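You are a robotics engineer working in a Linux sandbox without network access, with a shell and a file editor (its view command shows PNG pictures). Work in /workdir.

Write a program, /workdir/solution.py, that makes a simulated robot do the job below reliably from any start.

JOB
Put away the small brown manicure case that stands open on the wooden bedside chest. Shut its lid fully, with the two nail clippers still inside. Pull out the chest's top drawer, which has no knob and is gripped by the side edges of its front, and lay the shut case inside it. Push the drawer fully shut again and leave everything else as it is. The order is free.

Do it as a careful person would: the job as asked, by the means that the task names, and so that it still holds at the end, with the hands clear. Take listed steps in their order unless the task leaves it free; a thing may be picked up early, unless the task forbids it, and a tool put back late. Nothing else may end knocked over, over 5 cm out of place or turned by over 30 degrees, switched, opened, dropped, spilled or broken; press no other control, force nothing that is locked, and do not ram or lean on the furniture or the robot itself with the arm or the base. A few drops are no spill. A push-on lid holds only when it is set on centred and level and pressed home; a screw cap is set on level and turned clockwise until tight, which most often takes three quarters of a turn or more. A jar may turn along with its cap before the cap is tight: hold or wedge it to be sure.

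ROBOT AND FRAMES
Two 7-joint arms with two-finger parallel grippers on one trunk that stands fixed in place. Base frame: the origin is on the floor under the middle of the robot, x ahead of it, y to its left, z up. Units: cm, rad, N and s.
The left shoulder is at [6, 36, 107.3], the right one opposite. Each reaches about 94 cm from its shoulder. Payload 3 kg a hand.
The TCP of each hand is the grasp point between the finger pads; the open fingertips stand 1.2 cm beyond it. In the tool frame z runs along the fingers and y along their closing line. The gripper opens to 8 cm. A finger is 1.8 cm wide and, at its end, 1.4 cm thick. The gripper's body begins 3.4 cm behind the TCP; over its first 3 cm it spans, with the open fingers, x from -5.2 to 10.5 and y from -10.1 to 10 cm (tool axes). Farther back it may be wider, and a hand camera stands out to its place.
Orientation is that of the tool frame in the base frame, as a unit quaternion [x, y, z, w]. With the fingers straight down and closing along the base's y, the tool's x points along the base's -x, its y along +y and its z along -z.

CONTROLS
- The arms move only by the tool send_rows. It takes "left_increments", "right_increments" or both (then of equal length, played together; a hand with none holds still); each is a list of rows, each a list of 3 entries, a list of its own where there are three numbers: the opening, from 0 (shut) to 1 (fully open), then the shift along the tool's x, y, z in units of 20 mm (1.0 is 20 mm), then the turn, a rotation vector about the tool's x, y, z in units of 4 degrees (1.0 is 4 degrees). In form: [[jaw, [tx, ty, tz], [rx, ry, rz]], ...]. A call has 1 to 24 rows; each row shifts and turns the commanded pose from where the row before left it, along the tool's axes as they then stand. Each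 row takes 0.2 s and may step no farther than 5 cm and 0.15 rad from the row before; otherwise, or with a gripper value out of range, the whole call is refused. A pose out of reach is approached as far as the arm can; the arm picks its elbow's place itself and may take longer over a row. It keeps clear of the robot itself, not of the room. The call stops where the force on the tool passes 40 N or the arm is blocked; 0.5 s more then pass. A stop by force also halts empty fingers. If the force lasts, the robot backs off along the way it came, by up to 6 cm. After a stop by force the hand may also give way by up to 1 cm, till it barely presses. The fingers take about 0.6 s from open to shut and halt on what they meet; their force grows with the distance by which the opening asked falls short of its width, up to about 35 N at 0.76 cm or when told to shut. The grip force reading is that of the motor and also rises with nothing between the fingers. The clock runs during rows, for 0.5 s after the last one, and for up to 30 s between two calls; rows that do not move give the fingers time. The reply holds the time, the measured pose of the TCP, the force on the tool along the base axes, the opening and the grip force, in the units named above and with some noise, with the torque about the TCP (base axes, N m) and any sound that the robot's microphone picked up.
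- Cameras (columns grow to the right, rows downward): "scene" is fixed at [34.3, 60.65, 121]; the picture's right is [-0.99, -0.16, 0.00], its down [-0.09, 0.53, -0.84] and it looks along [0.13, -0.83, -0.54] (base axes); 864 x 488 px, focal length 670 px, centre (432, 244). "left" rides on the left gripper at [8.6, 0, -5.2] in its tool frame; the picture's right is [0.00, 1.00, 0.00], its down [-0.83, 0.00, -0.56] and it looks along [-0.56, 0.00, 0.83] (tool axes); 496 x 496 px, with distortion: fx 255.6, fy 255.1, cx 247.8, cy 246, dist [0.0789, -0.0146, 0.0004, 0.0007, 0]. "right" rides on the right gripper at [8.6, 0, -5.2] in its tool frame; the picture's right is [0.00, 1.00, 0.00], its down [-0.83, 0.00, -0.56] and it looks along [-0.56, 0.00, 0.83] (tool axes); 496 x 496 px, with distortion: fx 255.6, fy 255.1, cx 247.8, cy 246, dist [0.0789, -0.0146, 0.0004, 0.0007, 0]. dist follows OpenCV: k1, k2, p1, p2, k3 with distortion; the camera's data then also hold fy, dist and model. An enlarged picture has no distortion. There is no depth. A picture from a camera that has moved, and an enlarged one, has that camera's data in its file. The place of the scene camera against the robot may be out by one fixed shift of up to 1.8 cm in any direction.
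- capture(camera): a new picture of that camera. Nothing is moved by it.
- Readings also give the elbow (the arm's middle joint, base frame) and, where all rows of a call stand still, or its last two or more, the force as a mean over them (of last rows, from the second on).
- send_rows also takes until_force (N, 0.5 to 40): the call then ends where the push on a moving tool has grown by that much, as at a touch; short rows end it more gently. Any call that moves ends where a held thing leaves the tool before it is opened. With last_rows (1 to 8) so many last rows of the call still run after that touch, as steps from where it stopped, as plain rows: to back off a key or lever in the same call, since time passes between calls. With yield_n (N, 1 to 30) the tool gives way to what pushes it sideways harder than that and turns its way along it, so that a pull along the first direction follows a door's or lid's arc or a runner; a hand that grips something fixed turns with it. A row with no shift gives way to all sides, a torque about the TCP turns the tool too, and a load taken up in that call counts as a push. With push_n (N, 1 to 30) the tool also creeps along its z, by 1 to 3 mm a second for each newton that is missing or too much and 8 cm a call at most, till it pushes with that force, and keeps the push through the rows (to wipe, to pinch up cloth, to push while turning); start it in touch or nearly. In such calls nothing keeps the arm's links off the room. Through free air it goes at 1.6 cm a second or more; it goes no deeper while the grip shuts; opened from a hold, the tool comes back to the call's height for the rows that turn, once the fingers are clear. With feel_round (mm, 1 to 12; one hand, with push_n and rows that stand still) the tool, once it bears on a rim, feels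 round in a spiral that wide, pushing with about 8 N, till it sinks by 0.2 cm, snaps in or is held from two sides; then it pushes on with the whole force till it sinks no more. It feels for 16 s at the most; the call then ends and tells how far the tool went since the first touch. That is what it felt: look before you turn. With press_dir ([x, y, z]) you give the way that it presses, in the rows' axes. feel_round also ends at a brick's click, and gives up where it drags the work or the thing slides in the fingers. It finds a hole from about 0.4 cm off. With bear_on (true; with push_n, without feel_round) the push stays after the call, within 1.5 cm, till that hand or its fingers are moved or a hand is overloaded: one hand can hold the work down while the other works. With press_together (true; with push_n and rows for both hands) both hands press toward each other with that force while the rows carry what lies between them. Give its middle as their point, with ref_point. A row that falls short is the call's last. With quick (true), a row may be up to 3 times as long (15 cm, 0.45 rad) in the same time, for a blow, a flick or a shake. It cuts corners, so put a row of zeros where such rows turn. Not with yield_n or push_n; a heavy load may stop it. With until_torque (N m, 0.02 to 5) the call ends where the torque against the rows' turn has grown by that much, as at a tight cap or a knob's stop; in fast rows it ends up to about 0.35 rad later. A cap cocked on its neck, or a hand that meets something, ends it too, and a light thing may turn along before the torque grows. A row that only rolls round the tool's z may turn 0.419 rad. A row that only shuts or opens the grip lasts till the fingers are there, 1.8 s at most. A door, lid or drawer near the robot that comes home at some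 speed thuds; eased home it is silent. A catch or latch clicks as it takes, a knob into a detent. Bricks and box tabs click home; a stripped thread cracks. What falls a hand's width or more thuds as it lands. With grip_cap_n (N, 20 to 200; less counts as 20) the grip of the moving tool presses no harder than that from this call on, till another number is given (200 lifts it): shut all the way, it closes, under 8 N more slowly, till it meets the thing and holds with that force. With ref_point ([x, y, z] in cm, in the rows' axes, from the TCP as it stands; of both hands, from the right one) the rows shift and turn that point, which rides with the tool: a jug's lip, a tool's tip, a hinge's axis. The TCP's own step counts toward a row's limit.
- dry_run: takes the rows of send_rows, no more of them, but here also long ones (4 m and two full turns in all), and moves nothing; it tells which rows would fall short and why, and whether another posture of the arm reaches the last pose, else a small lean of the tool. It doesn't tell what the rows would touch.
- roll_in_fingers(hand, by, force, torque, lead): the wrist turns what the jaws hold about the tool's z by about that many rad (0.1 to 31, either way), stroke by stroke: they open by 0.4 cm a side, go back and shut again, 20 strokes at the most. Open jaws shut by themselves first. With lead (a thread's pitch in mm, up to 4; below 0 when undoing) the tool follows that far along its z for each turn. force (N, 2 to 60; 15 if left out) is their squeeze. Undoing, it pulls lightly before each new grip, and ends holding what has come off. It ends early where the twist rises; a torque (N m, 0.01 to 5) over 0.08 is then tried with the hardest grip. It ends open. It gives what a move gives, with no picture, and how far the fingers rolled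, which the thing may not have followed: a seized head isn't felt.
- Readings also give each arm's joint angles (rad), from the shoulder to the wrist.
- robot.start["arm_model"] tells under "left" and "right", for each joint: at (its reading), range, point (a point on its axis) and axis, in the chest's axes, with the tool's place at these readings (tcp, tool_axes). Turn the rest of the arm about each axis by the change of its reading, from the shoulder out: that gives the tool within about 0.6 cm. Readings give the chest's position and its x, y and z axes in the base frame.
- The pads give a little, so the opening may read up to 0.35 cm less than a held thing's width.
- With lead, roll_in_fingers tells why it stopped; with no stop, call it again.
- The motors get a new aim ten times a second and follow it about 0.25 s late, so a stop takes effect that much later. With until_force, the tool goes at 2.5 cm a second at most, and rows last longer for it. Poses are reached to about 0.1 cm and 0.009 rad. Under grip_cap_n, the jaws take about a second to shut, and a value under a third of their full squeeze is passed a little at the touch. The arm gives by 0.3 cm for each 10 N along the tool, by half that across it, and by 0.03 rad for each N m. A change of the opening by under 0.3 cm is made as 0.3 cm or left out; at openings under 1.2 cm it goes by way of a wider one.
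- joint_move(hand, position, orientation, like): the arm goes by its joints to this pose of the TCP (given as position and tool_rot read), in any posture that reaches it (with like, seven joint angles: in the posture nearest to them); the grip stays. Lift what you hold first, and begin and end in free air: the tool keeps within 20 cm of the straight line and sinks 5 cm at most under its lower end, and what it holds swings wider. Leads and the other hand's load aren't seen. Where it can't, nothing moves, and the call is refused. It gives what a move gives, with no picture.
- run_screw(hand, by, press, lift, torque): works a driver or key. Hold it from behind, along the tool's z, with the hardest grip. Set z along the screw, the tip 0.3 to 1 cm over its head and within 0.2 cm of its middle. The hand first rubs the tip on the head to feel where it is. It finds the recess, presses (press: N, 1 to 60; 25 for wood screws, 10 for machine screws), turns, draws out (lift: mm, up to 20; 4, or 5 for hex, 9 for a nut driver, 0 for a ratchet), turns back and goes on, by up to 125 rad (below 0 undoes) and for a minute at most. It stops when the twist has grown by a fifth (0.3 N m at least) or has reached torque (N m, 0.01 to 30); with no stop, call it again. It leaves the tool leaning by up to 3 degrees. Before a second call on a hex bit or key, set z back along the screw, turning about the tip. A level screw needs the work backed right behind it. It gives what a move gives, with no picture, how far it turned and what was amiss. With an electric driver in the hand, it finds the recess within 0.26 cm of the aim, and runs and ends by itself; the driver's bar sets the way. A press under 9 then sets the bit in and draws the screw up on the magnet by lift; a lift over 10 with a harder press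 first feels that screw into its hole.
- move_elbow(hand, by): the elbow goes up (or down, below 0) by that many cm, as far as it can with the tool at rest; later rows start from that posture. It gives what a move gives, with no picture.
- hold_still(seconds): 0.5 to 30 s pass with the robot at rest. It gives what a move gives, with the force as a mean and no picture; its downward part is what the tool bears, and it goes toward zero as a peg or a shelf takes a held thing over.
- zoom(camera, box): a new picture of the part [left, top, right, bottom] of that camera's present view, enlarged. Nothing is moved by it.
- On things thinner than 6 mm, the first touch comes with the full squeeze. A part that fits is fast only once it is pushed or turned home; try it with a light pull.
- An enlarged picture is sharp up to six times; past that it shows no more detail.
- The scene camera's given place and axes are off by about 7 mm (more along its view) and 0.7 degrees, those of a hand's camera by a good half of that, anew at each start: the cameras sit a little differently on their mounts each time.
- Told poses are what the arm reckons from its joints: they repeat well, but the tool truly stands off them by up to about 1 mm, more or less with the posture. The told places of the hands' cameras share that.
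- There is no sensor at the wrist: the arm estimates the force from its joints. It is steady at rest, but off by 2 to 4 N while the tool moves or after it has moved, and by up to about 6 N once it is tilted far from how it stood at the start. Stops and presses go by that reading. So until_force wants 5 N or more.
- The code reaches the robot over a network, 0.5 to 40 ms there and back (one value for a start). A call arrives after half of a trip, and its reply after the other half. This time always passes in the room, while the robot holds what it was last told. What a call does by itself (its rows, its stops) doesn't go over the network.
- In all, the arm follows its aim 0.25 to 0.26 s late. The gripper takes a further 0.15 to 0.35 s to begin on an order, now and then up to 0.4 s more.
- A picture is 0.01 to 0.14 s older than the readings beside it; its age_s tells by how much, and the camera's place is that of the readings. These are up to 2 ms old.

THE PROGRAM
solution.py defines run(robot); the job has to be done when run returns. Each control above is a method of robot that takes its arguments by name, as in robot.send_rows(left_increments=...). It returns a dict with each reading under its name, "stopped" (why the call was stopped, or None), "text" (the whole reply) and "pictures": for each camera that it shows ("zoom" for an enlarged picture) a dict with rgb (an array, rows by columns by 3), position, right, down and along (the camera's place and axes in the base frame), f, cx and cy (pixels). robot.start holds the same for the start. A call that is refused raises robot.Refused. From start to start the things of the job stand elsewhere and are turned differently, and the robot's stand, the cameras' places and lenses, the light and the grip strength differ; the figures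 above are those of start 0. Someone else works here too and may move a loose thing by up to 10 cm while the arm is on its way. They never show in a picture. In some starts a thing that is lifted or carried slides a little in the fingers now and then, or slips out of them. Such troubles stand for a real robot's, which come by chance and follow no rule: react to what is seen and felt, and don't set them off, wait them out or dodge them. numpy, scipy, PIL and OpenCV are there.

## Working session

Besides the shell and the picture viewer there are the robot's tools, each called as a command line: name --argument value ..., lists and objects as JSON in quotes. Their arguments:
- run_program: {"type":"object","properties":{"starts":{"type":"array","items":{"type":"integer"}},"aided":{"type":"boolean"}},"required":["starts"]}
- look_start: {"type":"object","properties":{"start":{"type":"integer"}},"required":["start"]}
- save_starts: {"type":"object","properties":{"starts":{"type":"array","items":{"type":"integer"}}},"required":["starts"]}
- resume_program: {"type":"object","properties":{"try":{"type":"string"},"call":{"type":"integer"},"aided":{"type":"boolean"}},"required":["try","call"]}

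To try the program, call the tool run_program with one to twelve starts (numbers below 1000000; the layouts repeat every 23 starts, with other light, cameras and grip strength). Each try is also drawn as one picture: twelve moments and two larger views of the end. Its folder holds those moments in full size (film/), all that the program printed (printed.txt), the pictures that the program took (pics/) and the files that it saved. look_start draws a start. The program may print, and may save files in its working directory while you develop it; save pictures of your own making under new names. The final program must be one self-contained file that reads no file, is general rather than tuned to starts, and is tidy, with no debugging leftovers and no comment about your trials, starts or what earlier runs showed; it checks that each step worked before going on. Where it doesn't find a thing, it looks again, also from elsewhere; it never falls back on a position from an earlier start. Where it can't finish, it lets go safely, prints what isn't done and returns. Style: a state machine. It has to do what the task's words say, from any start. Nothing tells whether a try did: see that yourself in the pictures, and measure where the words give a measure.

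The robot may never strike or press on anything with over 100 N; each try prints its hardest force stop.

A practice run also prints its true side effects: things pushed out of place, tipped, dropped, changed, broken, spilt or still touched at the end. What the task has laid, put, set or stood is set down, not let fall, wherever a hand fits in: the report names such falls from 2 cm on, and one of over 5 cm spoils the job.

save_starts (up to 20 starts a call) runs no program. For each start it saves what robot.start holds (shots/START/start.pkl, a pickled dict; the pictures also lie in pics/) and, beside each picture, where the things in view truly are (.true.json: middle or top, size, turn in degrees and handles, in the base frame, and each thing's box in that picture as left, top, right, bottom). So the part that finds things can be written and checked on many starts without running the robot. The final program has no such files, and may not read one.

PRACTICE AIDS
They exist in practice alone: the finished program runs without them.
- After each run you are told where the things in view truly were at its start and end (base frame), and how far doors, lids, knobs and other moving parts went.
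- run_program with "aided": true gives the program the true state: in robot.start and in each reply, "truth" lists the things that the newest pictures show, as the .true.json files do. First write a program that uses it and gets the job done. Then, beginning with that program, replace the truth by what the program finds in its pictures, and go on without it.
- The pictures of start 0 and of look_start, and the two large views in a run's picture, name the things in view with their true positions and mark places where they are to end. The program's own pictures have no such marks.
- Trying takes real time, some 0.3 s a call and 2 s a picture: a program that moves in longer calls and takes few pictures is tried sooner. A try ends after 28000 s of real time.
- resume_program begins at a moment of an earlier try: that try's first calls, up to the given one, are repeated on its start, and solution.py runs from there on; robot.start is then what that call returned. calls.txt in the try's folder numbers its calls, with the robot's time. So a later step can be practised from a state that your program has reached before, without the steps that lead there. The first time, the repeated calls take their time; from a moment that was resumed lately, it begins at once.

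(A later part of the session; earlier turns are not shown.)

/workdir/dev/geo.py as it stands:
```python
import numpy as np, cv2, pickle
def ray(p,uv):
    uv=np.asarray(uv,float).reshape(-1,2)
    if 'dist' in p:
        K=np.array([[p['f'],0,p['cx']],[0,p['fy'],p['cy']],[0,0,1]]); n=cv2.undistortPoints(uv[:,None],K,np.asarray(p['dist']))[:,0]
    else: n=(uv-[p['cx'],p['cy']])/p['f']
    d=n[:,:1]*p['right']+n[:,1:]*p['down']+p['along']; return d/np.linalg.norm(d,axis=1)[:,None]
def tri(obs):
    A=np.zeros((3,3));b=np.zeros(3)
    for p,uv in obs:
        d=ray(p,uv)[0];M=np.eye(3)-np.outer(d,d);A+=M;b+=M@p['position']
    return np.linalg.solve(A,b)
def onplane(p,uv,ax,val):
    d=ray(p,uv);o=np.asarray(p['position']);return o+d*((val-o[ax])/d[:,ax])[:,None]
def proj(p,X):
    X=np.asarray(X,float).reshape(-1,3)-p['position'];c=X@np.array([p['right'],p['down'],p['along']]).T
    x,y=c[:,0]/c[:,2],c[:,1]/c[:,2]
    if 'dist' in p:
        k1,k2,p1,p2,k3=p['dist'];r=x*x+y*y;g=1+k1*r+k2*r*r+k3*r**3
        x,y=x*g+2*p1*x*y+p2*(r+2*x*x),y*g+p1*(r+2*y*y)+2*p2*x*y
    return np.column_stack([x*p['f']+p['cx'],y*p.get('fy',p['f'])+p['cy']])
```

run_program --starts '[0]' --aided true

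```text
start 0: the program ran to its end; ended at 48 s after 51 calls; force stops 0; side effects: none; picture: runs/004_start0/film.png
truly, at the start (base frame, cm): brown manicure case lid middle [70.2, -23.9, 63.4], turned to 85.1 degrees (shut 0.0, open 180.0); bedside chest top drawer middle [78.9, -25.1, 47.0], slid to 0.0 (shut 0.0, open 33.0); manicure case middle [72.1, -26.9, 59.6], turned 32.0 degrees; drawer lock middle [61.4, -45.9, 52.9], turned to -0.0 degrees (shut 0.0, open 90.0); brown set large clipper elastic middle [71.6, -28.8, 59.7], slid to 0.24 (shut 0.0, open 0.6); large nail clipper middle [71.4, -28.9, 59.5], turned 32.0 degrees; brown set large nail clipper lever middle [71.9, -28.6, 59.8], turned to -0.0 degrees (shut 0.0, open 174.0); brown set large nail clipper jaw middle [71.8, -28.7, 59.7], turned to -0.0 degrees (shut 0.0, open 2.0); brown set small clipper elastic middle [70.1, -26.5, 59.7], slid to 0.24 (shut 0.0, open 0.6); brown set spare elastic middle [70.8, -27.6, 59.4], slid to -0.0 (shut 0.0, open 0.6); brown set small nail clipper lever middle [70.5, -26.3, 59.8], turned to -0.0 degrees (shut 0.0, open 174.0); brown set small nail clipper jaw middle [70.4, -26.4, 59.7], turned to -0.0 degrees (shut 0.0, open 2.0); brown case clasp button middle [73.7, -29.6, 59.9], slid to -0.0 (shut 0.0, open 0.2)
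truly, at the end (base frame, cm): brown manicure case lid middle [72.2, -26.9, 60.9], turned to 1.0 degrees (shut 0.0, open 180.0); bedside chest top drawer middle [53.0, -25.1, 47.0], slid to 25.96 (shut 0.0, open 33.0); manicure case middle [72.2, -26.9, 59.6], turned 32.0 degrees; inside of the bedside chest top drawer top [50.0, -25.7, 44.3], turned -90.0 degrees; drawer lock middle [35.4, -45.9, 52.9], turned to -0.0 degrees (shut 0.0, open 90.0); brown case clasp button middle [73.8, -29.6, 59.9], slid to -0.0 (shut 0.0, open 0.2); envelope middle [66.8, -30.7, 44.3], its own corners [[57.3, -17.6, 44.3], [57.3, -43.8, 44.3], [76.3, -43.8, 44.3], [76.3, -17.6, 44.3]], 100% lying open
truly, parts that move: brown manicure case lid turns from 0 (shut) to 180 (open) degrees: 85.1 at the start, -0 to 85.1 on the way, 1 at the end; bedside chest top drawer slides from 0 (shut) to 330 (open) mm: 0 at the start, 0 to 259.6 on the way, 259.6 at the end; drawer lock turns from 0 (shut) to 90 (open) degrees: -0 at the start, -0 to -0 on the way, -0 at the end; brown set large clipper elastic slides from 0 (shut) to 6 (open) mm: 2.4 at the start, 2.4 to 2.4 on the way, 2.4 at the end; brown set large nail clipper lever turns from 0 (shut) to 174 (open) degrees: -0 at the start, -0 to -0 on the way, -0 at the end; brown set large nail clipper jaw turns from 0 (shut) to 2 (open) degrees: -0 at the start, -0 to -0 on the way, -0 at the end; brown set small clipper elastic slides from 0 (shut) to 6 (open) mm: 2.4 at the start, 2.4 to 2.4 on the way, 2.4 at the end; brown set spare elastic slides from 0 (shut) to 6 (open) mm: -0 at the start, -0 to -0 on the way, -0 at the end
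 -> [60.76  1.54 54.  ] rot err 0.002 F [0.5 1.3 1.2] open 2.98 stop None q [-0.286  1.723  0.82   1.431  0.328  0.298 -2.19 ] t 28.2
   >> ["stopped in row 14 (left hand): the force on the tool changed by as much as was asked; the commanded pose now lies on the row's line, as far along as the tool got"]
left go [60.8 -5.  54. ] -> [60.9  -1.85 54.08] rot err 0.002 F [-0.4  2.8  3.5] open 2.98 stop stopped in row 14 (left hand): the force on the tool changed by as much as was asked; the commanded pose now lies on the row's line, as far along as the tool got q [-0.086  1.644  0.719  1.323  0.719  0.363 -2.374] t 31.7
left go [60.9  -1.55 54.08] -> [60.83 -1.69 53.98] rot err 0.000 F [0.9 1.2 1.2] open 2.98 stop None q [-0.089  1.644  0.717  1.326  0.717  0.363 -2.375] t 33.3
grip 1.7 35.1 [0.1 1.4 1.3] None
left go [59.9  -1.55 54.08] -> [59.89 -1.69 53.99] rot err 0.002 F [4.6 0.1 2.3] open 1.7 stop None q [-0.11   1.641  0.733  1.37   0.726  0.332 -2.402] t 35.2
left go [57.9  -1.55 54.08] -> [57.83 -1.69 54.  ] rot err 0.004 F [2.  2.3 0.4] open 1.7 stop None q [-0.152  1.641  0.763  1.45   0.742  0.272 -2.454] t 36.1
left go [47.9  -1.55 54.08] -> [47.83 -1.68 54.  ] rot err 0.002 F [2.9 0.9 1.3] open 1.7 stop None q [-0.265  1.653  0.843  1.7    1.157  0.094 -2.964] t 38.6
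left go [34.9  -1.55 54.08] -> [34.88 -1.66 54.01] rot err 0.003 F [5.3 1.7 0.9] open 1.7 stop None q [-0.051  1.44   0.602  1.902  2.065  0.419 -3.641] t 41.8
   T manicure case [72.2, -26.9, 59.6] None 32.0 0
   T brown manicure case lid [72.2, -26.9, 60.9] 1.0 None None
   T bedside chest top drawer [53.0, -25.1, 47.0] 25.95 None None
grip 4.0 0.0 [1.9 1.3 0.2] None
left go [34.9   3.45 54.08] -> [34.77  3.35 54.02] rot err 0.005 F [1.3 1.6 1.2] open 4.0 stop None q [-0.03   1.332  0.473  2.014  2.014  0.56  -3.56 ] t 43.9
left go [34.9   8.45 69.08] -> [34.76  8.33 69.05] rot err 0.004 F [1.5 1.5 1.1] open 4.0 stop None q [-0.187  0.831  0.571  2.45   1.995  0.585 -3.402] t 45.6
right go [ 41.64 -26.81  77.46] -> [ 41.54 -26.87  77.36] rot err 0.005 F [2.9 0.  0.3] open 7.97 stop None q [0.086 0.302 0.133 2.604 0.087 0.532 0.133] t 47.5
   T manicure case [72.2, -26.9, 59.6] None 32.0 0
   T brown manicure case lid [72.2, -26.9, 60.9] 1.0 None None
   T bedside chest top drawer [53.0, -25.1, 47.0] 25.96 None None
['brown manicure case lid', 'bedside chest top drawer', 'manicure case', 'inside of the bedside chest top drawer', 'drawer lock', 'brown case clasp button', 'envelope']
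```

```bash
cd /workdir/runs/004_start0; cut -c1-170 printed.txt | grep -v "top drawer" | head -62; ls pics | grep png | tr '\n' ' '; cd /workdir/dev; cat > mont.py <<'E'
import sys,pickle,numpy as np
from PIL import Image
def mont(ims,cols,out='/workdir/pics/m.png',h=None):
    ims=[Image.fromarray(i) if isinstance(i,np.ndarray) else i for i in ims]
    if h: ims=[i.resize((int(i.width*h/i.height),h),Image.LANCZOS) for i in ims]
    rows=[ims[i:i+cols] for i in range(0,len(ims),cols)]
    W=Image.new('RGB',(max(sum(i.width for i in r) for r in rows),sum(max(i.height for i in r) for r in rows)))
    y=0
    for r in rows:
        x=0
        for i in r: W.paste(i,(x,y)); x+=i.width
        y+=max(i.height for i in r)
    W.save(out)
if __name__=='__main__':
    S=pickle.load(open(sys.argv[1]+'/shots.pkl','rb')); mont([S[k]['rgb'] for k in sys.argv[3:]],int(sys.argv[2]))
E
python3 mont.py ../runs/004_start0 3 rz g0 g1 dr o
```

```text
left go [54.5  20.23 88.04] -> [54.46 20.23 88.01] rot err 0.003 F [-0.5  0.7  1.3] open 8.0 stop None q [ 0.265  0.202  0.047  2.37  -0.014  0.565  0.323] t 1.5
right go [ 68.48 -21.15  73.8 ] -> [ 68.47 -21.23  73.71] rot err 0.007 F [2.1 0.5 0. ] open 0.0 stop None q [ 0.22   0.812  0.012  1.787 -0.021  0.548  0.248] t 4.3
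right go [ 68.48 -21.15  65.8 ] -> [ 68.51 -21.19  65.8 ] rot err 0.005 F [ 1.6 -0.6  1.5] open 0.0 stop None q [ 0.222  1.004  0.01   1.679 -0.021  0.461  0.248] t 5.4
right go [ 69.54 -22.83  66.42] -> [ 69.47 -22.88  66.33] rot err 0.005 F [1.2 0.7 1.1] open 0.0 stop None q [ 0.192  1.004  0.012  1.662 -0.023  0.482  0.22 ] t 6.7
   T manicure case [72.1, -26.9, 59.6] None 32.0 0
   T brown manicure case lid [70.4, -24.1, 63.4] 79.2 None None
right go [ 70.01 -23.59  66.37] -> [ 69.94 -23.7   66.3 ] rot err 0.003 F [ 0.   1.3 -0.7] open 0.0 stop None q [ 0.178  1.011  0.012  1.644 -0.023  0.489  0.206] t 7.7
   T manicure case [72.1, -26.9, 59.6] None 32.0 0
   T brown manicure case lid [70.7, -24.7, 63.3] 68.1 None None
right go [ 70.48 -24.32  66.18] -> [ 70.39 -24.38  66.13] rot err 0.005 F [0.8 1.3 0.1] open 0.0 stop None q [ 0.166  1.021  0.012  1.628 -0.023  0.496  0.194] t 8.7
   T manicure case [72.1, -26.9, 59.6] None 32.0 0
   T brown manicure case lid [71.0, -25.1, 63.2] 58.9 None None
right go [ 71.12 -25.35  65.61] -> [ 71.01 -25.43  65.59] rot err 0.005 F [ 0.5  1.5 -0.4] open 0.0 stop None q [ 0.15   1.044  0.012  1.597 -0.023  0.504  0.176] t 9.9
   T manicure case [72.1, -26.9, 59.6] None 32.0 0
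   T brown manicure case lid [71.4, -25.8, 62.8] 43.6 None None
right go [ 71.67 -26.21  64.75] -> [ 71.53 -26.24  64.68] rot err 0.005 F [ 2.1  1.5 -1. ] open 0.0 stop None q [ 0.136  1.077  0.012  1.56  -0.024  0.508  0.164] t 11.0
   T manicure case [72.1, -26.9, 59.6] None 32.0 0
   T brown manicure case lid [71.9, -26.6, 61.8] 19.2 None None
right go [ 72.08 -26.86  63.66] -> [ 72.   -26.96  63.55] rot err 0.005 F [2.2 0.8 0.4] open 0.0 stop None q [ 0.126  1.115  0.012  1.52  -0.024  0.51   0.152] t 12.2
   T manicure case [72.1, -26.9, 59.6] None 32.0 0
   T brown manicure case lid [72.0, -26.8, 61.2] 7.6 None None
right go [ 72.69 -27.84  63.5 ] -> [ 72.6  -27.88  63.4 ] rot err 0.005 F [ 1.8  1.  -0.3] open 0.0 stop None q [ 0.11   1.129  0.012  1.491 -0.024  0.525  0.136] t 13.0
   T manicure case [72.1, -26.9, 59.6] None 32.0 0
   T brown manicure case lid [72.0, -26.8, 61.2] 7.6 None None
   >> ['heard: click']
right go [ 72.69 -27.84  62.5 ] -> [ 72.58 -27.98  62.42] rot err 0.003 F [2.3 0.3 1.1] open 0.0 stop None q [ 0.11   1.155  0.012  1.471 -0.024  0.517  0.136] t 14.4
   T manicure case [72.0, -26.9, 59.6] None 32.0 0
   T brown manicure case lid [72.0, -26.9, 60.8] -0.0 None None
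right go [ 72.69 -27.84  62.2 ] -> [ 72.59 -27.98  62.41] rot err 0.003 F [-0.6 -0.2  6.4] open 0.0 stop None q [ 0.11   1.157  0.012  1.47  -0.024  0.517  0.136] t 15.2
   T manicure case [72.1, -26.9, 59.6] None 32.0 0
   T brown manicure case lid [72.1, -26.9, 60.8] -0.0 None None
right go [ 72.69 -27.84  62.  ] -> [ 72.62 -27.97  62.4 ] rot err 0.003 F [-2.7 -0.4 10.7] open 0.0 stop None q [ 0.11   1.157  0.012  1.468 -0.024  0.518  0.136] t 15.9
   T manicure case [72.1, -26.9, 59.6] None 32.0 0
   T brown manicure case lid [72.1, -26.9, 60.8] -0.0 None None
right go [ 72.69 -27.84  61.8 ] -> [ 72.67 -27.94  62.39] rot err 0.003 F [-4.9 -0.7 15.1] open 0.0 stop None q [ 0.11   1.159  0.012  1.464 -0.024  0.52   0.136] t 16.7
   T manicure case [72.1, -26.9, 59.6] None 32.0 0
   T brown manicure case lid [72.1, -26.9, 60.8] -0.0 None None
right go [ 72.69 -27.84  61.6 ] -> [ 72.71 -27.93  62.38] rot err 0.003 F [-4.8 -0.6 18.6] open 0.0 stop None q [ 0.11   1.161  0.012  1.464 -0.024  0.518  0.136] t 17.5
   T manicure case [72.2, -26.9, 59.6] None 32.0 0
   T brown manicure case lid [72.2, -26.9, 60.8] -0.0 None None
right go [ 72.69 -27.84  61.4 ] -> [ 72.76 -27.94  62.34] rot err 0.003 F [-7.3 -0.9 23. ] open 0.0 stop None q [ 0.11   1.162  0.012  1.461 -0.024  0.52   0.136] t 18.3
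   T manicure case [72.2, -26.9, 59.6] None 32.0 0
   T brown manicure case lid [72.2, -26.9, 60.8] -0.0 None None
right go [ 72.69 -27.84  76.4 ] -> [ 72.57 -27.94  76.31] rot err 0.003 F [1.  0.2 0.4] open 7.97 stop None q [ 0.106  0.819  0.014  1.682 -0.021  0.642  0.136] t 20.1
   T manicure case [72.2, -26.9, 59.6] None 32.0 0
   T brown manicure case lid [72.2, -26.9, 60.9] 1.0 None None
right go [ 50 -42  88] -> [ 49.92 -42.1   87.97] rot err 0.002 F [ 1.5 -1.   0.2] open 7.97 stop None q [-0.101  0.052 -0.035  2.588  0.003  0.499 -0.138] t 22.8
[[ 0.          1.          0.        ]
 [ 0.57357644  0.         -0.81915204]
 [-0.81915204  0.         -0.57357644]]
left go [60.8  6.  60. ] -> [60.82  5.99 60.06] rot err 0.006 F [0.9 3.3 2. ] open 2.98 stop None q [-0.59   1.719  0.906  1.686 -0.293  0.274 -1.749] t 26.4
left go [60.8  1.5 54. ] -> [60.76  1.54 54.  ] rot err 0.002 F [0.5 1.3 1.2] open 2.98 stop None q [-0.286  1.723  0.82   1.431  0.328  0.298 -2.19 ] t 28.2
   >> ["stopped in row 14 (left hand): the force on the tool changed by as much as was asked; the commanded pose now lies on the row's line, as far along as the tool got"
left go [60.8 -5.  54. ] -> [60.9  -1.85 54.08] rot err 0.002 F [-0.4  2.8  3.5] open 2.98 stop stopped in row 14 (left hand): the force on the tool changed by as much as
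left go [60.9  -1.55 54.08] -> [60.83 -1.69 53.98] rot err 0.000 F [0.9 1.2 1.2] open 2.98 stop None q [-0.089  1.644  0.717  1.326  0.717  0.363 -2.375] t 33.3
grip 1.7 35.1 [0.1 1.4 1.3] None
left go [59.9  -1.55 54.08] -> [59.89 -1.69 53.99] rot err 0.002 F [4.6 0.1 2.3] open 1.7 stop None q [-0.11   1.641  0.733  1.37   0.726  0.332 -2.402] t 35.2
left go [57.9  -1.55 54.08] -> [57.83 -1.69 54.  ] rot err 0.004 F [2.  2.3 0.4] open 1.7 stop None q [-0.152  1.641  0.763  1.45   0.742  0.272 -2.454] t 36.1
left go [47.9  -1.55 54.08] -> [47.83 -1.68 54.  ] rot err 0.002 F [2.9 0.9 1.3] open 1.7 stop None q [-0.265  1.653  0.843  1.7    1.157  0.094 -2.964] t 38.6
left go [34.9  -1.55 54.08] -> [34.88 -1.66 54.01] rot err 0.003 F [5.3 1.7 0.9] open 1.7 stop None q [-0.051  1.44   0.602  1.902  2.065  0.419 -3.641] t 41.8
   T manicure case [72.2, -26.9, 59.6] None 32.0 0
   T brown manicure case lid [72.2, -26.9, 60.9] 1.0 None None
000_left.png 000_right.png 000_scene.png 006_scene.png 008_scene.png 010_scene.png 012_scene.png 014_scene.png 016_scene.png 018_scene.png 020_scene.png 022_scene.png 024_scene.png 026_scene.png 028_scene.png 030_scene.png 032_right.png 033_zoom.png 038_left.png 041_left.png 042_scene.png 050_scene.png 056_right.png 
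```

View /workdir/pics/m.png

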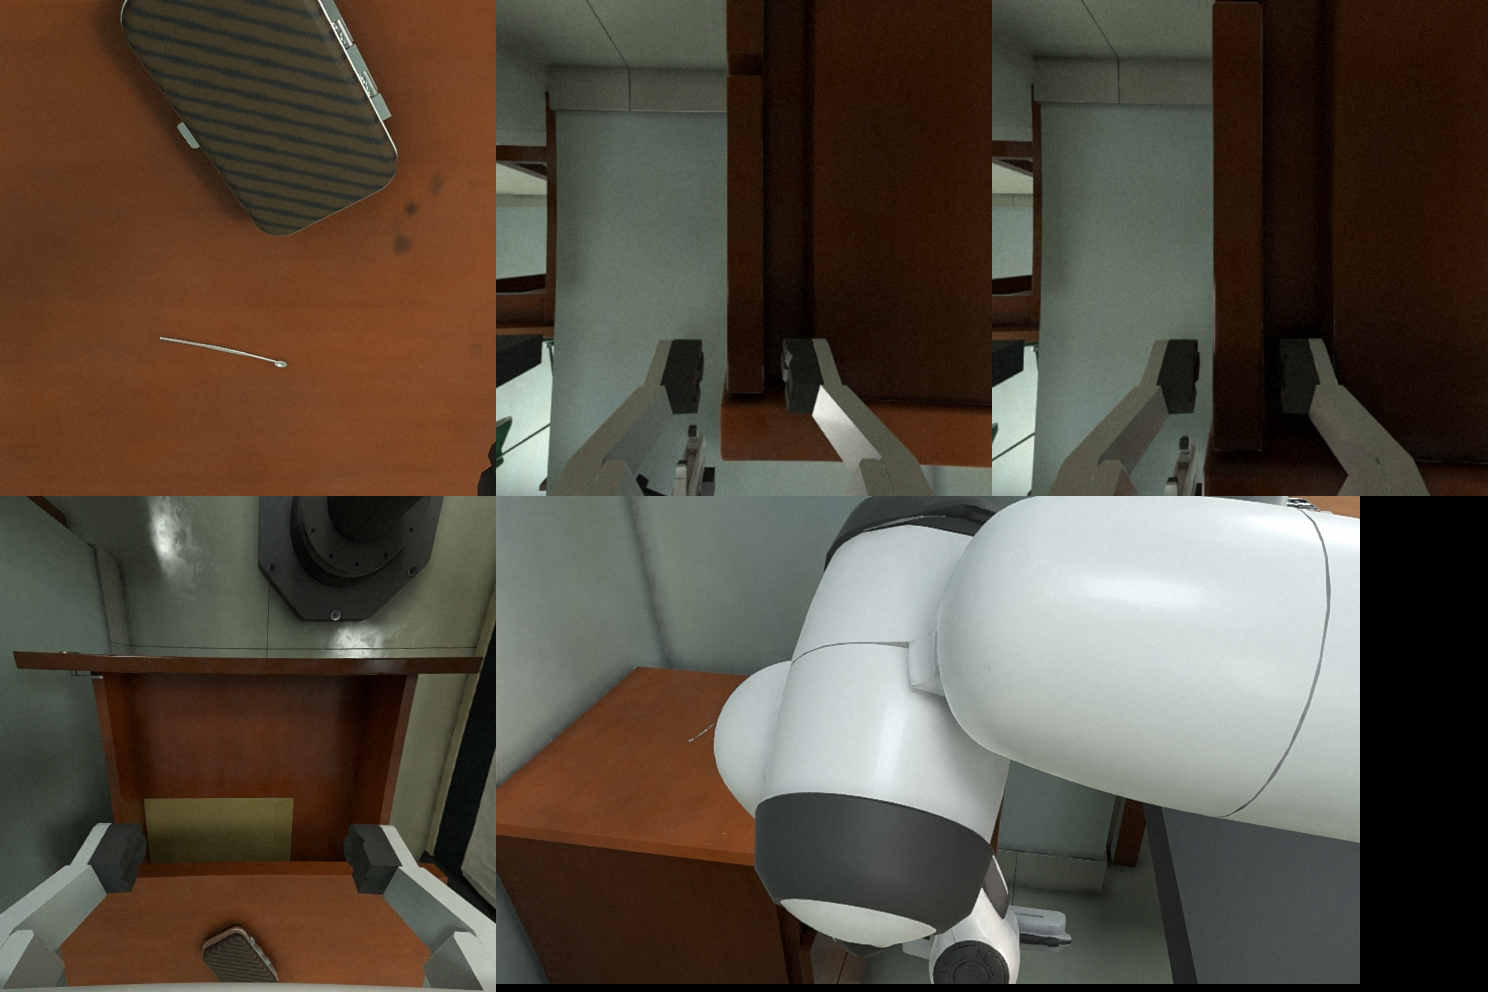

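```bash
cd /workdir/dev; cat > v1.py <<'E'
from geo import *
from mont import mont
def red(rgb):
    a=cv2.GaussianBlur(rgb.astype(np.float32),(0,0),1.0)+6
    return np.log(a[...,0]/a[...,1])
ims=[]
for s,c in ((0,'scene'),(8,'right'),(11,'left'),(12,'scene'),(17,'left'),(9,'right'),(16,'scene'),(15,'right'),(16,'right')):
    p=pickle.load(open(f'../shots/{s}/start.pkl','rb'))['pictures'][c]
    r=red(p['rgb']); ims.append(cv2.applyColorMap(np.clip((r+0.2)/1.1*255,0,255).astype(np.uint8),cv2.COLORMAP_TURBO)[...,::-1].copy())
mont(ims,3,h=380)
E
python3 v1.py
```

```text
(no output)
```

View /workdir/pics/m.png

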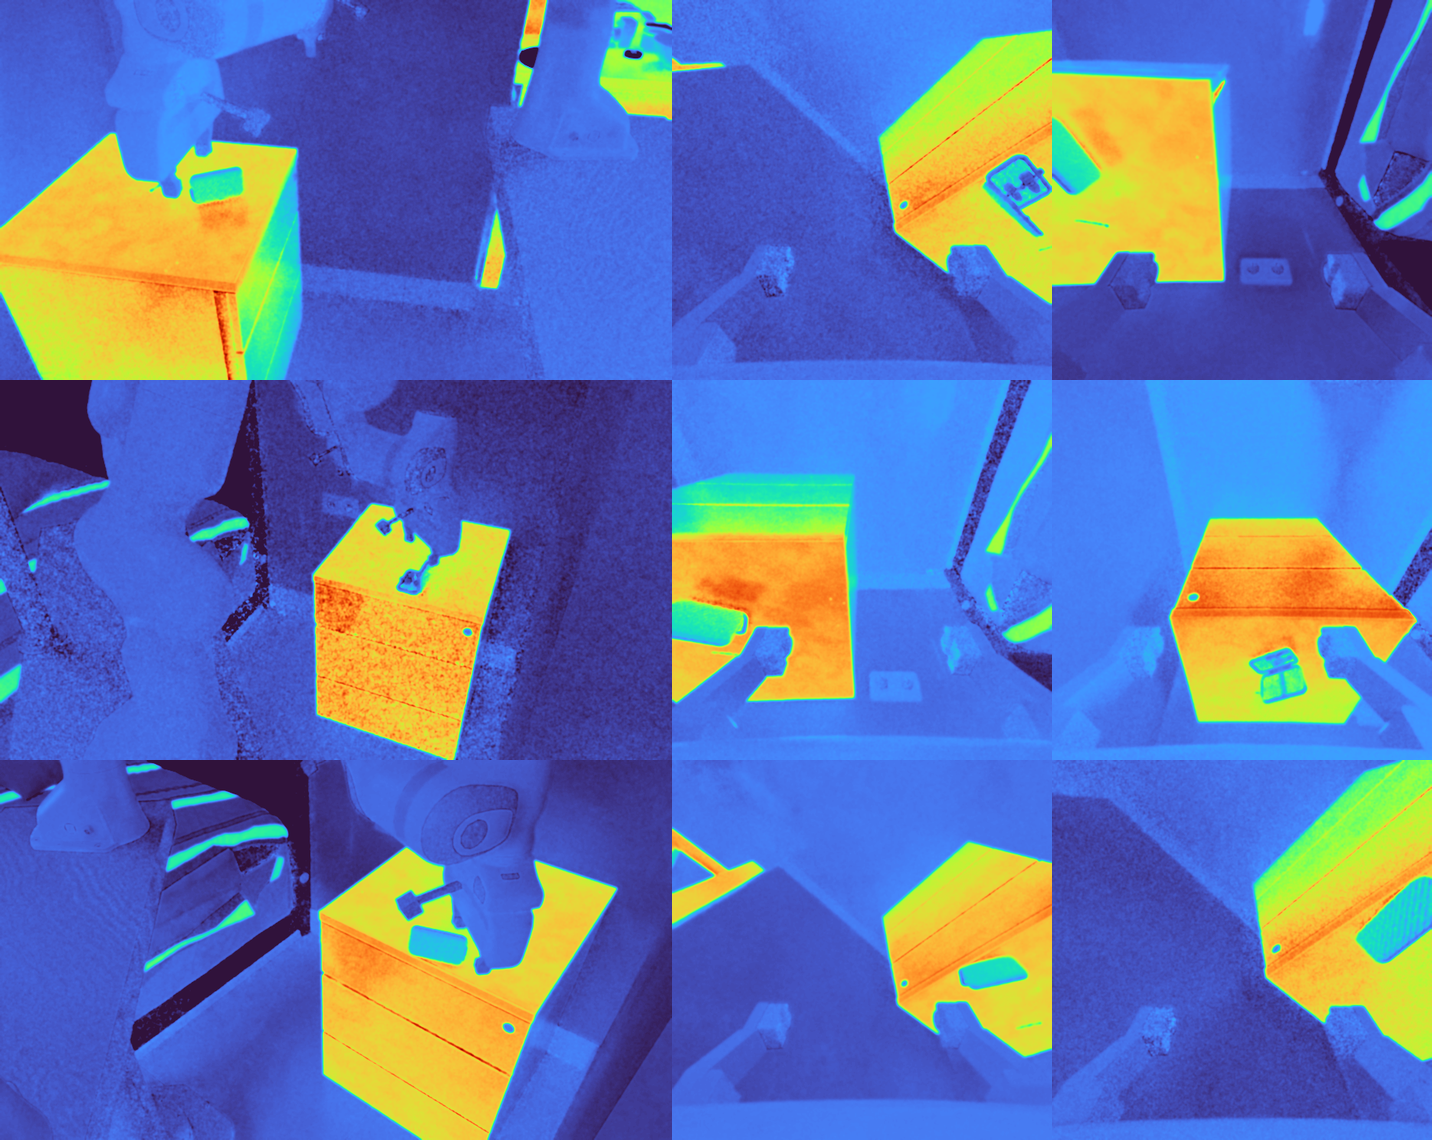

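save_starts --starts '[100,101,102,103,104,105,106,107,108,109,110,111,112,113,114,115,116,117,118,119]'

```text
shots/100: start.pkl, pics/000_scene.true.json, pics/000_right.true.json, pics/000_left.true.json
shots/101: start.pkl, pics/000_scene.true.json, pics/000_right.true.json, pics/000_left.true.json
shots/102: start.pkl, pics/000_scene.true.json, pics/000_right.true.json, pics/000_left.true.json
shots/103: start.pkl, pics/000_scene.true.json, pics/000_right.true.json, pics/000_left.true.json
shots/104: start.pkl, pics/000_scene.true.json, pics/000_right.true.json, pics/000_left.true.json
shots/105: start.pkl, pics/000_scene.true.json, pics/000_right.true.json, pics/000_left.true.json
shots/106: start.pkl, pics/000_scene.true.json, pics/000_right.true.json, pics/000_left.true.json
shots/107: start.pkl, pics/000_scene.true.json, pics/000_right.true.json, pics/000_left.true.json
shots/108: start.pkl, pics/000_scene.true.json, pics/000_right.true.json, pics/000_left.true.json
shots/109: start.pkl, pics/000_scene.true.json, pics/000_right.true.json, pics/000_left.true.json
shots/110: start.pkl, pics/000_scene.true.json, pics/000_right.true.json, pics/000_left.true.json
shots/111: start.pkl, pics/000_scene.true.json, pics/000_right.true.json, pics/000_left.true.json
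shots/112: start.pkl, pics/000_scene.true.json, pics/000_right.true.json, pics/000_left.true.json
shots/113: start.pkl, pics/000_scene.true.json, pics/000_right.true.json, pics/000_left.true.json
shots/114: start.pkl, pics/000_scene.true.json, pics/000_right.true.json, pics/000_left.true.json
shots/115: start.pkl, pics/000_scene.true.json, pics/000_right.true.json, pics/000_left.true.json
shots/116: start.pkl, pics/000_scene.true.json, pics/000_right.true.json, pics/000_left.true.json
shots/117: start.pkl, pics/000_scene.true.json, pics/000_right.true.json, pics/000_left.true.json
shots/118: start.pkl, pics/000_scene.true.json, pics/000_right.true.json, pics/000_left.true.json
shots/119: start.pkl, pics/000_scene.true.json, pics/000_right.true.json, pics/000_left.true.json
```

```bash
cd /workdir/dev; cat > p_base.py <<'E'
import itertools, math
import cv2, numpy as np
UP=np.array([0,0,1.])
TOP_Z=59.1; CHEST_WIDTH=47.5; CHEST_DEPTH=49.0
def heading(a): return np.array([math.cos(a),math.sin(a),0.])
class View:
    def __init__(self,pic,shift=np.zeros(3)):
        self.on_hand='dist' in pic
        self.K=np.array([[pic['f'],0,pic['cx']],[0,pic.get('fy',pic['f']),pic['cy']],[0,0,1.]])
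        rgb=np.ascontiguousarray(pic['rgb']); clear=np.ones(rgb.shape[:2],np.uint8)
        if self.on_hand:
            clear[315:]=0
            d=np.asarray(pic['dist'],float)
            rgb=cv2.undistort(rgb,self.K,d); clear=cv2.erode(cv2.undistort(clear,self.K,d),np.ones((5,5),np.uint8))
        self.rgb=cv2.GaussianBlur(rgb.astype(np.float32),(0,0),0.8)+6
        self.clear=clear>0
        self.red=np.log(self.rgb[...,0]/self.rgb[...,1])
        self.eye=np.asarray(pic['position'],float)+shift
        self.axes=np.array([pic['right'],pic['down'],pic['along']],float)
    def project(self,P):
        c=(np.asarray(P)-self.eye)@self.axes.T
        return c[...,:2]/np.maximum(c[...,2:],0.5)*self.K[[0,1],[0,1]]+self.K[:2,2]
def fill(shape,uv):
    m=np.zeros(shape,np.uint8)
    cv2.fillConvexPoly(m,cv2.convexHull(np.round(np.clip(uv,-3e4,3e4)*16).astype(np.int32)),1,shift=4); return m>0
def climb(score,x,steps,halvings):
    x=np.array(x,float); steps=np.array(steps,float); best=score(x)
    for _ in range(halvings):
        moved=True
        while moved:
            moved=False
            for i,s in itertools.product(range(len(x)),(1,-1)):
                y=x.copy(); y[i]+=s*steps[i]; v=score(y)
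                if v>best: x,best,moved=y,v,True
        steps/=2
    return best,x
def rect(x,y,a,d,w):
    f,l=heading(a),heading(a+math.pi/2)
    return np.array([np.array([x,y,TOP_Z])+f*i*d/2+l*j*w/2 for i,j in ((-1,1),(-1,-1),(1,-1),(1,1))])
def rough_chest(views):
    k=4; maps=[]
    for v in views:
        wood=np.clip((v.red-0.3)/0.15,0,1)
        small=lambda m: cv2.resize((m*v.clear).astype(np.float32),None,fx=1/k,fy=1/k,interpolation=cv2.INTER_AREA)
        scale=1 if v.on_hand else 0.4
        maps.append((v,small(wood-0.25*(1-wood))*scale,small(1-wood)*(0.75 if v.on_hand else 0.1)*scale))
    side=(CHEST_WIDTH+CHEST_DEPTH)/2
    def score(p):
        top=rect(*p,side,side); box=np.vstack([top,top*[1,1,0]]); s=0
        for v,gain,loss in maps:
            uv=(v.project(box)+0.5)/k-0.5
            s+=gain[fill(gain.shape,uv)].sum()-loss[fill(gain.shape,uv[:4])].sum()
        return s
    grid=list(itertools.product(range(55,116,10),range(-70,71,10),np.radians(range(0,90,15))))
    seeds=sorted(grid,key=score)[-4:]
    return max((climb(score,s,(4,4,0.1),5) for s in seeds),key=lambda r:r[0])
E
cat > t_chest.py <<'E'
from p_base import *
import pickle,json,time,glob
from mont import mont
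def load(s):
    d=pickle.load(open(f'../shots/{s}/start.pkl','rb')); T={}
    for c in ['scene','left','right']:
        for t in json.load(open(f'../shots/{s}/pics/000_{c}.true.json'))['things']: T[t['name']]=t
    return d,T
def truechest(T):
    dr=T['bedside chest top drawer']; h=np.array(dr['handles']); yaw=math.atan2(-dr['axis'][1],-dr['axis'][0])
    c=h.mean(0)+heading(yaw)*(24.5-1.0); return c[0],c[1],yaw
if __name__=='__main__':
  ims=[]
  for s in list(range(23))+list(range(100,120)):
    d,T=load(s); V=[View(p) for p in d['pictures'].values()]
    t=time.time(); sc,p=rough_chest(V); x,y,yaw=truechest(T)
    print(s,'%.0f err %.1f %.1f %.1f  t %.1f'%(sc,p[0]-x,p[1]-y,(np.degrees(p[2]-yaw)+45)%90-45,time.time()-t),np.round([x,y,np.degrees(yaw)],1),T['manicure case']['centre'][:2],T['manicure case']['yaw'])
E
python3 t_chest.py
```

```text
0 4580 err 8.7 -0.2 3.2  t 0.1 [ 84.3 -25.8  -0. ] [72.1, -26.9] 32.0
1 4248 err 5.0 0.8 5.0  t 0.1 [ 84.3 -15.8  -0. ] [65.0, -18.7] -10.0
2 3635 err 5.5 3.8 14.6  t 0.1 [ 89.3 -25.8  -0. ] [71.4, -28.9] -73.0
3 3163 err 5.7 -0.2 0.0  t 0.1 [ 89.3 -25.8  -0. ] [70.6, -27.1] -90.0
4 3667 err 3.7 -2.2 -4.3  t 0.1 [ 89.3 -25.8  -0. ] [78.6, -29.3] -25.0
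5 5060 err 0.8 -0.9 -1.8  t 0.1 [88.5 30.9 45. ] [77.2, 15.6] 19.0
6 4612 err 9.5 -2.2 -5.0  t 0.1 [ 84.3 -20.8  -0. ] [65.2, -24.0] -61.0
7 3461 err 0.7 -0.5 -0.0  t 0.1 [ 94.3 -40.8  -0. ] [80.8, -41.4] -22.0
8 6604 err 1.6 -0.5 3.2  t 0.1 [81.4 23.8 45. ] [68.4, 8.1] -131.0
9 4092 err 1.2 -0.2 0.7  t 0.1 [ 89.3 -25.8  -0. ] [78.6, -27.9] -58.0
10 4657 err -0.3 -0.5 -1.8  t 0.1 [ 84.3 -20.8  -0. ] [67.4, -21.0] -171.0
11 4859 err 5.0 -2.2 -3.9  t 0.1 [ 84.3 -25.8  -0. ] [70.6, -26.1] 15.0
12 6269 err 0.1 -0.0 0.6  t 0.1 [81.4 23.8 45. ] [70.9, 8.8] -138.0
13 3400 err 0.5 -0.2 0.4  t 0.1 [ 94.3 -40.8  -0. ] [76.7, -41.9] 170.0
14 3951 err 3.5 -2.8 -9.3  t 0.1 [ 84.3 -20.8  -0. ] [71.7, -21.5] -152.0
15 3079 err 0.5 0.9 1.5  t 0.1 [88.5 30.9 45. ] [75.0, 15.1] 111.0
16 5012 err 1.4 1.2 5.3  t 0.1 [81.4 23.8 45. ] [68.7, 7.4] 153.0
17 3647 err 7.7 -1.2 -2.9  t 0.1 [ 84.3 -20.8  -0. ] [74.9, -20.9] 68.0
18 5752 err -0.1 -0.0 0.3  t 0.1 [81.4 23.8 45. ] [75.1, 15.4] 57.0
19 4407 err 1.5 0.6 -1.4  t 0.1 [88.5 30.9 45. ] [81.3, 18.3] -7.0
20 5571 err 2.5 -1.5 -4.6  t 0.1 [ 84.3 -20.8  -0. ] [74.9, -22.6] -94.0
21 3960 err 0.7 -0.8 -0.8  t 0.1 [ 89.3 -25.8  -0. ] [78.4, -26.6] -62.0
22 3823 err 1.0 0.6 -0.8  t 0.1 [88.5 30.9 45. ] [75.8, 16.8] -3.0
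100 6555 err 0.9 -0.8 1.1  t 0.1 [81.4 23.8 45. ] [68.4, 8.1] -131.0
101 5053 err 0.7 0.2 -1.4  t 0.1 [ 89.3 -25.8  -0. ] [78.6, -27.9] -58.0
102 2674 err 12.7 -3.2 0.0  t 0.1 [ 84.4 -20.8  -0. ] [67.4, -21.0] -171.0
103 4631 err 2.2 -2.2 -7.1  t 0.1 [ 84.3 -25.8  -0. ] [70.6, -26.1] 15.0
104 5345 err 0.6 -0.3 0.7  t 0.1 [81.4 23.8 45. ] [70.9, 8.8] -138.0
105 3051 err 4.2 -0.2 2.8  t 0.1 [ 94.3 -40.8  -0. ] [76.7, -41.9] 170.0
106 5710 err 0.7 0.2 -0.7  t 0.1 [ 84.3 -20.8  -0. ] [71.7, -21.5] -152.0
107 3360 err 2.0 1.6 -0.6  t 0.1 [88.5 30.9 45. ] [75.0, 15.1] 111.0
108 4398 err 1.1 -0.0 4.3  t 0.1 [81.4 23.8 45. ] [68.7, 7.4] 153.0
109 2925 err 9.5 0.8 3.5  t 0.1 [ 84.3 -20.8  -0. ] [74.9, -20.9] 68.0
110 4052 err 0.6 -1.0 -1.0  t 0.1 [81.4 23.8 45. ] [75.1, 15.4] 57.0
111 4212 err 1.5 1.6 -2.1  t 0.1 [88.5 30.9 45. ] [81.3, 18.3] -7.0
112 5105 err 5.7 -0.5 -1.8  t 0.1 [ 84.3 -20.8  -0. ] [74.9, -22.6] -94.0
113 3480 err 2.2 2.0 4.0  t 0.1 [ 89.3 -25.8  -0. ] [78.4, -26.6] -62.0
114 3967 err 1.5 -0.9 0.3  t 0.1 [88.5 30.9 45. ] [75.8, 16.8] -3.0
115 4024 err 0.7 0.0 1.4  t 0.1 [ 84.3 -25.8  -0. ] [72.1, -26.9] 32.0
116 6090 err 5.0 -1.0 -2.8  t 0.1 [ 84.3 -15.8  -0. ] [65.0, -18.7] -10.0
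117 2896 err 0.2 0.8 0.0  t 0.1 [ 89.3 -25.8  -0. ] [71.4, -28.9] -73.0
118 5688 err 0.7 0.0 1.0  t 0.1 [ 89.3 -25.8  -0. ] [70.6, -27.1] -90.0
119 3943 err 3.7 -1.5 -3.2  t 0.1 [ 89.3 -25.8  -0. ] [78.6, -29.3] -25.0
```

```bash
cd /workdir/dev; cat > v2.py <<'E'
from t_chest import *
raw=[]
for s in list(range(23))+list(range(100,120)):
    d,T=load(s)
    for c in ('left','right'):
        v=View(d['pictures'][c]); raw.append(v.rgb-6)
        if s in (0,1,2) : print(d['pictures'][c]['f'],d['pictures'][c]['cx'],d['pictures'][c]['cy'],d['pictures'][c]['dist'])
raw=np.array(raw)
dark=(raw.max(-1)<45).mean(0)
mont([np.clip(raw.mean(0)*1.5,0,255).astype(np.uint8),np.repeat((dark*255).astype(np.uint8)[...,None],3,2),np.clip(raw[3]*1.5,0,255).astype(np.uint8)],3,h=620)
E
python3 v2.py
```

```text
255.6 247.8 246.0 [ 0.0789 -0.0146  0.0004  0.0007  0.    ]
255.6 247.8 246.0 [ 0.0789 -0.0146  0.0004  0.0007  0.    ]
255.6 247.8 246.0 [ 0.0789 -0.0146  0.0004  0.0007  0.    ]
255.6 247.8 246.0 [ 0.0789 -0.0146  0.0004  0.0007  0.    ]
255.6 247.8 246.0 [ 0.0789 -0.0146  0.0004  0.0007  0.    ]
255.6 247.8 246.0 [ 0.0789 -0.0146  0.0004  0.0007  0.    ]
```

View /workdir/pics/m.png

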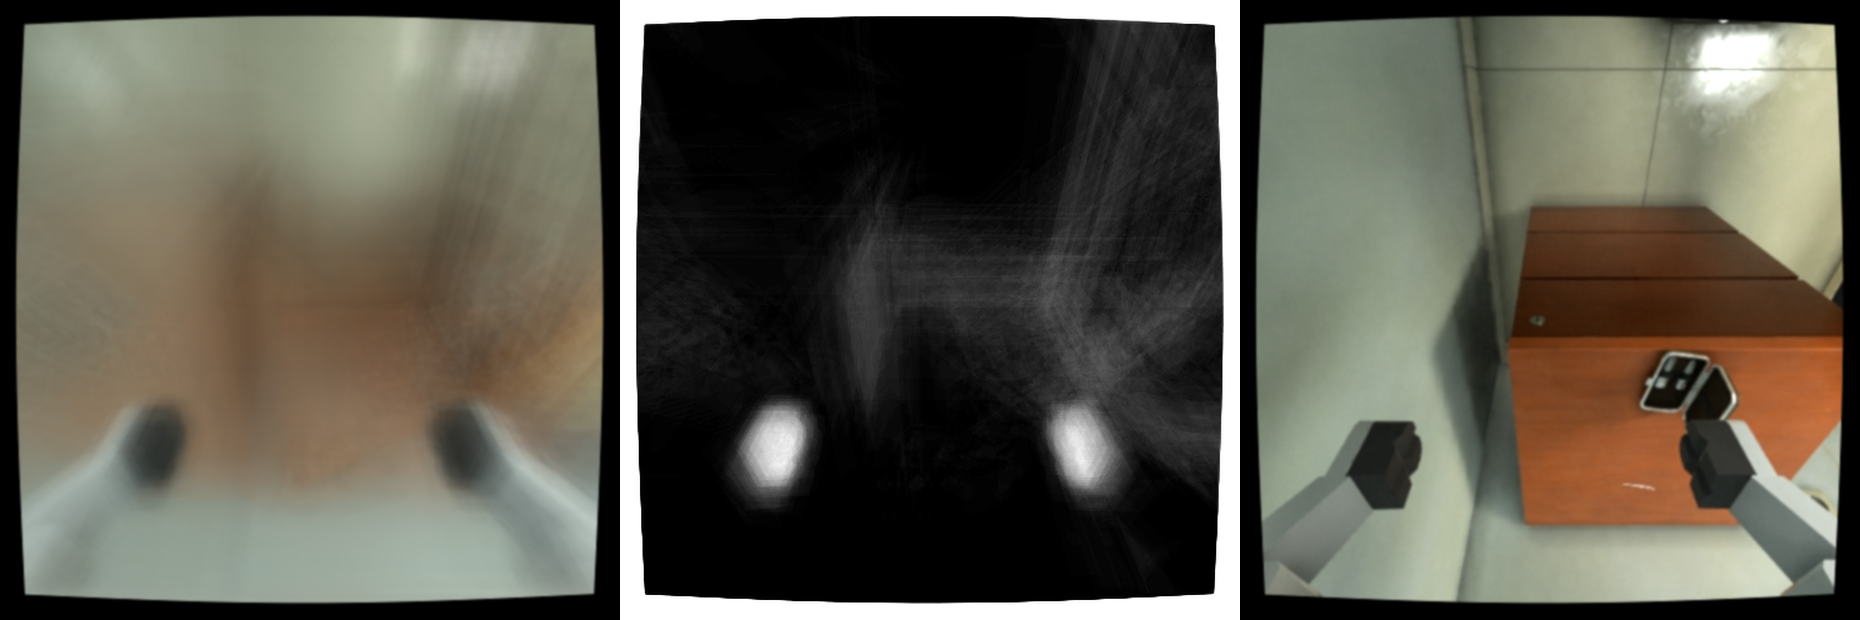

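```bash
cd /workdir/dev; python3 - <<'E'
s=open('p_base.py').read()
s=s.replace("            clear[315:]=0\n","")
s=s.replace("        self.clear=clear>0\n","""        self.seen=clear>0
        self.clear=self.seen.copy()
        if self.on_hand:
            F=np.array([(90,305),(170,305),(170,425),(70,500),(0,500),(0,390)],float)
            for poly in (F,F*[-1,1]+[495,0]): self.clear&=~fill(clear.shape,poly)
            self.clear[450:]=False
""")
s=s.replace("(m*v.clear).astype","m.astype").replace("small(wood-0.25*(1-wood))*scale,small(1-wood)*(0.75 if v.on_hand else 0.1)*scale","small(wood-0.1*(1-wood)*v.clear)*scale,small((1-wood)*v.clear)*(0.9 if v.on_hand else 0.2)*scale")
s=s.replace("wood=np.clip((v.red-0.3)/0.15,0,1)","wood=np.clip((v.red-0.3)/0.15,0,1)*v.seen")
s+='''
def gaps(views,a,b):
    """a,b: top corners (left,right) of face"""
    along=(b-a)/np.linalg.norm(b-a); n=np.cross(along,UP)
    u,z=np.meshgrid(np.linspace(0.2,0.8,60),np.arange(10,52,0.25))
    P=a+(b-a)*u[...,None]; P[...,2]=z; out=[0]
    for v in views:
        d=v.eye-P.mean((0,1))
        if d@n<0.15*np.linalg.norm(d): continue
        uv=v.project(P).astype(np.float32)
        get=lambda m: cv2.remap(m.astype(np.float32),uv[...,0],uv[...,1],cv2.INTER_LINEAR)
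        ok=cv2.erode((get(v.clear&(v.red>0.2))>0.5).astype(np.uint8),np.ones((13,5),np.uint8))
        g=cv2.blur(np.log(get(v.rgb[...,0])+1),(9,1))
        ridge=cv2.morphologyEx(g,cv2.MORPH_BLACKHAT,np.ones((11,1),np.uint8))*ok
        out.append(np.median(ridge.max(0)))
    return max(out)
'''
open('p_base.py','w').write(s)
s=open('t_chest.py').read()
s=s.replace(",np.round([x,y,np.degrees(yaw)],1),T['manicure case']['centre'][:2],T['manicure case']['yaw'])",""",np.round(np.degrees(yaw)),end=' ')
    p[2]=yaw+(p[2]-yaw+np.pi/4)%(np.pi/2)-np.pi/4
    R=rect(*p,48,48); print(['%.2f'%gaps(V,R[i],R[(i+1)%4]) for i in range(4)])""")
open('t_chest.py','w').write(s)
E
python3 t_chest.py
```

```text
0 6027 err 2.5 -0.8 0.0  t 0.1 -0.0 ['0.20', '0.00', '0.00', '0.02']
1 6190 err 2.2 0.2 0.7  t 0.1 -0.0 ['0.27', '0.00', '0.00', '0.02']
2 5263 err 0.2 -0.2 0.7  t 0.2 -0.0 ['0.18', '0.00', '0.00', '0.01']
3 4896 err 0.2 -0.2 -1.5  t 0.1 -0.0 ['0.48', '0.00', '0.00', '0.03']
4 5275 err 2.0 -0.5 0.4  t 0.1 -0.0 ['0.26', '0.00', '0.00', '0.03']
5 7011 err -0.2 0.1 -2.9  t 0.1 45.0 ['0.70', '0.00', '0.00', '0.00']
6 6000 err 1.2 -0.5 -1.4  t 0.1 -0.0 ['0.27', '0.00', '0.00', '0.01']
7 5062 err -0.3 0.0 0.1  t 0.1 -0.0 ['0.45', '0.00', '0.00', '0.01']
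8 7780 err 0.4 -0.0 2.1  t 0.2 45.0 ['0.48', '0.00', '0.00', '0.02']
9 5905 err 0.5 -0.2 1.1  t 0.1 -0.0 ['0.41', '0.00', '0.00', '0.03']
10 6052 err -0.8 -0.2 -0.7  t 0.1 -0.0 ['0.00', '0.00', '0.00', '0.00']
11 6185 err 0.7 -1.0 -1.4  t 0.1 -0.0 ['0.38', '0.00', '0.00', '0.02']
12 7485 err 0.1 -0.0 0.3  t 0.1 45.0 ['0.62', '0.00', '0.00', '0.00']
13 5654 err 0.2 -0.5 0.8  t 0.1 -0.0 ['0.47', '0.00', '0.00', '0.00']
14 5642 err 0.5 0.0 0.0  t 0.1 -0.0 ['0.24', '0.00', '0.00', '0.04']
15 4553 err -0.5 0.1 -1.8  t 0.1 45.0 ['0.70', '0.00', '0.00', '0.00']
16 6481 err 0.1 0.5 1.4  t 0.1 45.0 ['0.76', '0.00', '0.00', '0.00']
17 5454 err 2.0 -0.2 -0.7  t 0.1 -0.0 ['0.25', '0.00', '0.00', '0.03']
18 7221 err -0.4 -0.0 0.0  t 0.1 45.0 ['0.69', '0.00', '0.00', '0.02']
19 6058 err 0.0 -0.4 -0.3  t 0.1 45.0 ['0.74', '0.00', '0.00', '0.00']
20 7180 err 1.0 0.2 -0.0  t 0.1 -0.0 ['0.29', '0.00', '0.00', '0.01']
21 5403 err 0.2 -0.5 0.0  t 0.1 -0.0 ['0.03', '0.00', '0.00', '0.01']
22 5541 err 0.8 0.6 -1.4  t 0.1 45.0 ['0.58', '0.00', '0.00', '0.00']
100 8172 err 0.6 -0.3 1.4  t 0.1 45.0 ['0.38', '0.00', '0.00', '0.01']
101 6651 err 0.7 0.5 -0.0  t 0.1 -0.0 ['0.33', '0.00', '0.00', '0.01']
102 4494 err 9.2 -1.2 -3.5  t 0.1 -0.0 ['0.25', '0.00', '0.00', '0.01']
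103 6515 err 0.2 0.0 -0.4  t 0.1 -0.0 ['0.30', '0.00', '0.00', '0.03']
104 6491 err -0.1 -0.0 -0.8  t 0.1 45.0 ['0.82', '0.00', '0.00', '0.00']
105 4471 err 1.5 0.8 0.4  t 0.1 -0.0 ['0.35', '0.00', '0.00', '0.01']
106 7530 err -0.3 0.5 0.3  t 0.1 -0.0 ['0.47', '0.00', '0.00', '0.02']
107 5118 err 1.3 1.4 0.0  t 0.1 45.0 ['0.47', '0.00', '0.00', '0.01']
108 5955 err 0.6 -0.0 2.4  t 0.1 45.0 ['0.81', '0.00', '0.00', '0.00']
109 4348 err 1.0 -0.2 -0.4  t 0.1 -0.0 ['0.26', '0.00', '0.00', '0.03']
110 5480 err 0.1 -0.5 -0.8  t 0.2 45.0 ['0.60', '0.00', '0.00', '0.00']
111 5711 err 0.3 0.6 -1.1  t 0.1 45.0 ['0.83', '0.00', '0.00', '0.00']
112 6546 err 0.7 -0.2 -0.7  t 0.1 -0.0 ['0.00', '0.00', '0.00', '0.01']
113 4869 err -1.3 0.2 -1.4  t 0.1 -0.0 ['0.57', '0.00', '0.00', '0.00']
114 5432 err 0.3 0.4 0.3  t 0.1 45.0 ['0.46', '0.00', '0.00', '0.01']
115 5774 err 0.5 -0.2 0.7  t 0.1 -0.0 ['0.25', '0.00', '0.00', '0.00']
116 7135 err 4.2 -0.2 -0.7  t 0.1 -0.0 ['0.02', '0.00', '0.00', '0.02']
117 4500 err 0.2 -0.2 -1.2  t 0.1 -0.0 ['0.18', '0.00', '0.00', '0.00']
118 7505 err -0.8 -0.5 -0.7  t 0.1 -0.0 ['0.33', '0.00', '0.00', '0.00']
119 5433 err 1.2 -0.2 -0.7  t 0.1 -0.0 ['0.56', '0.00', '0.00', '0.02']
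```

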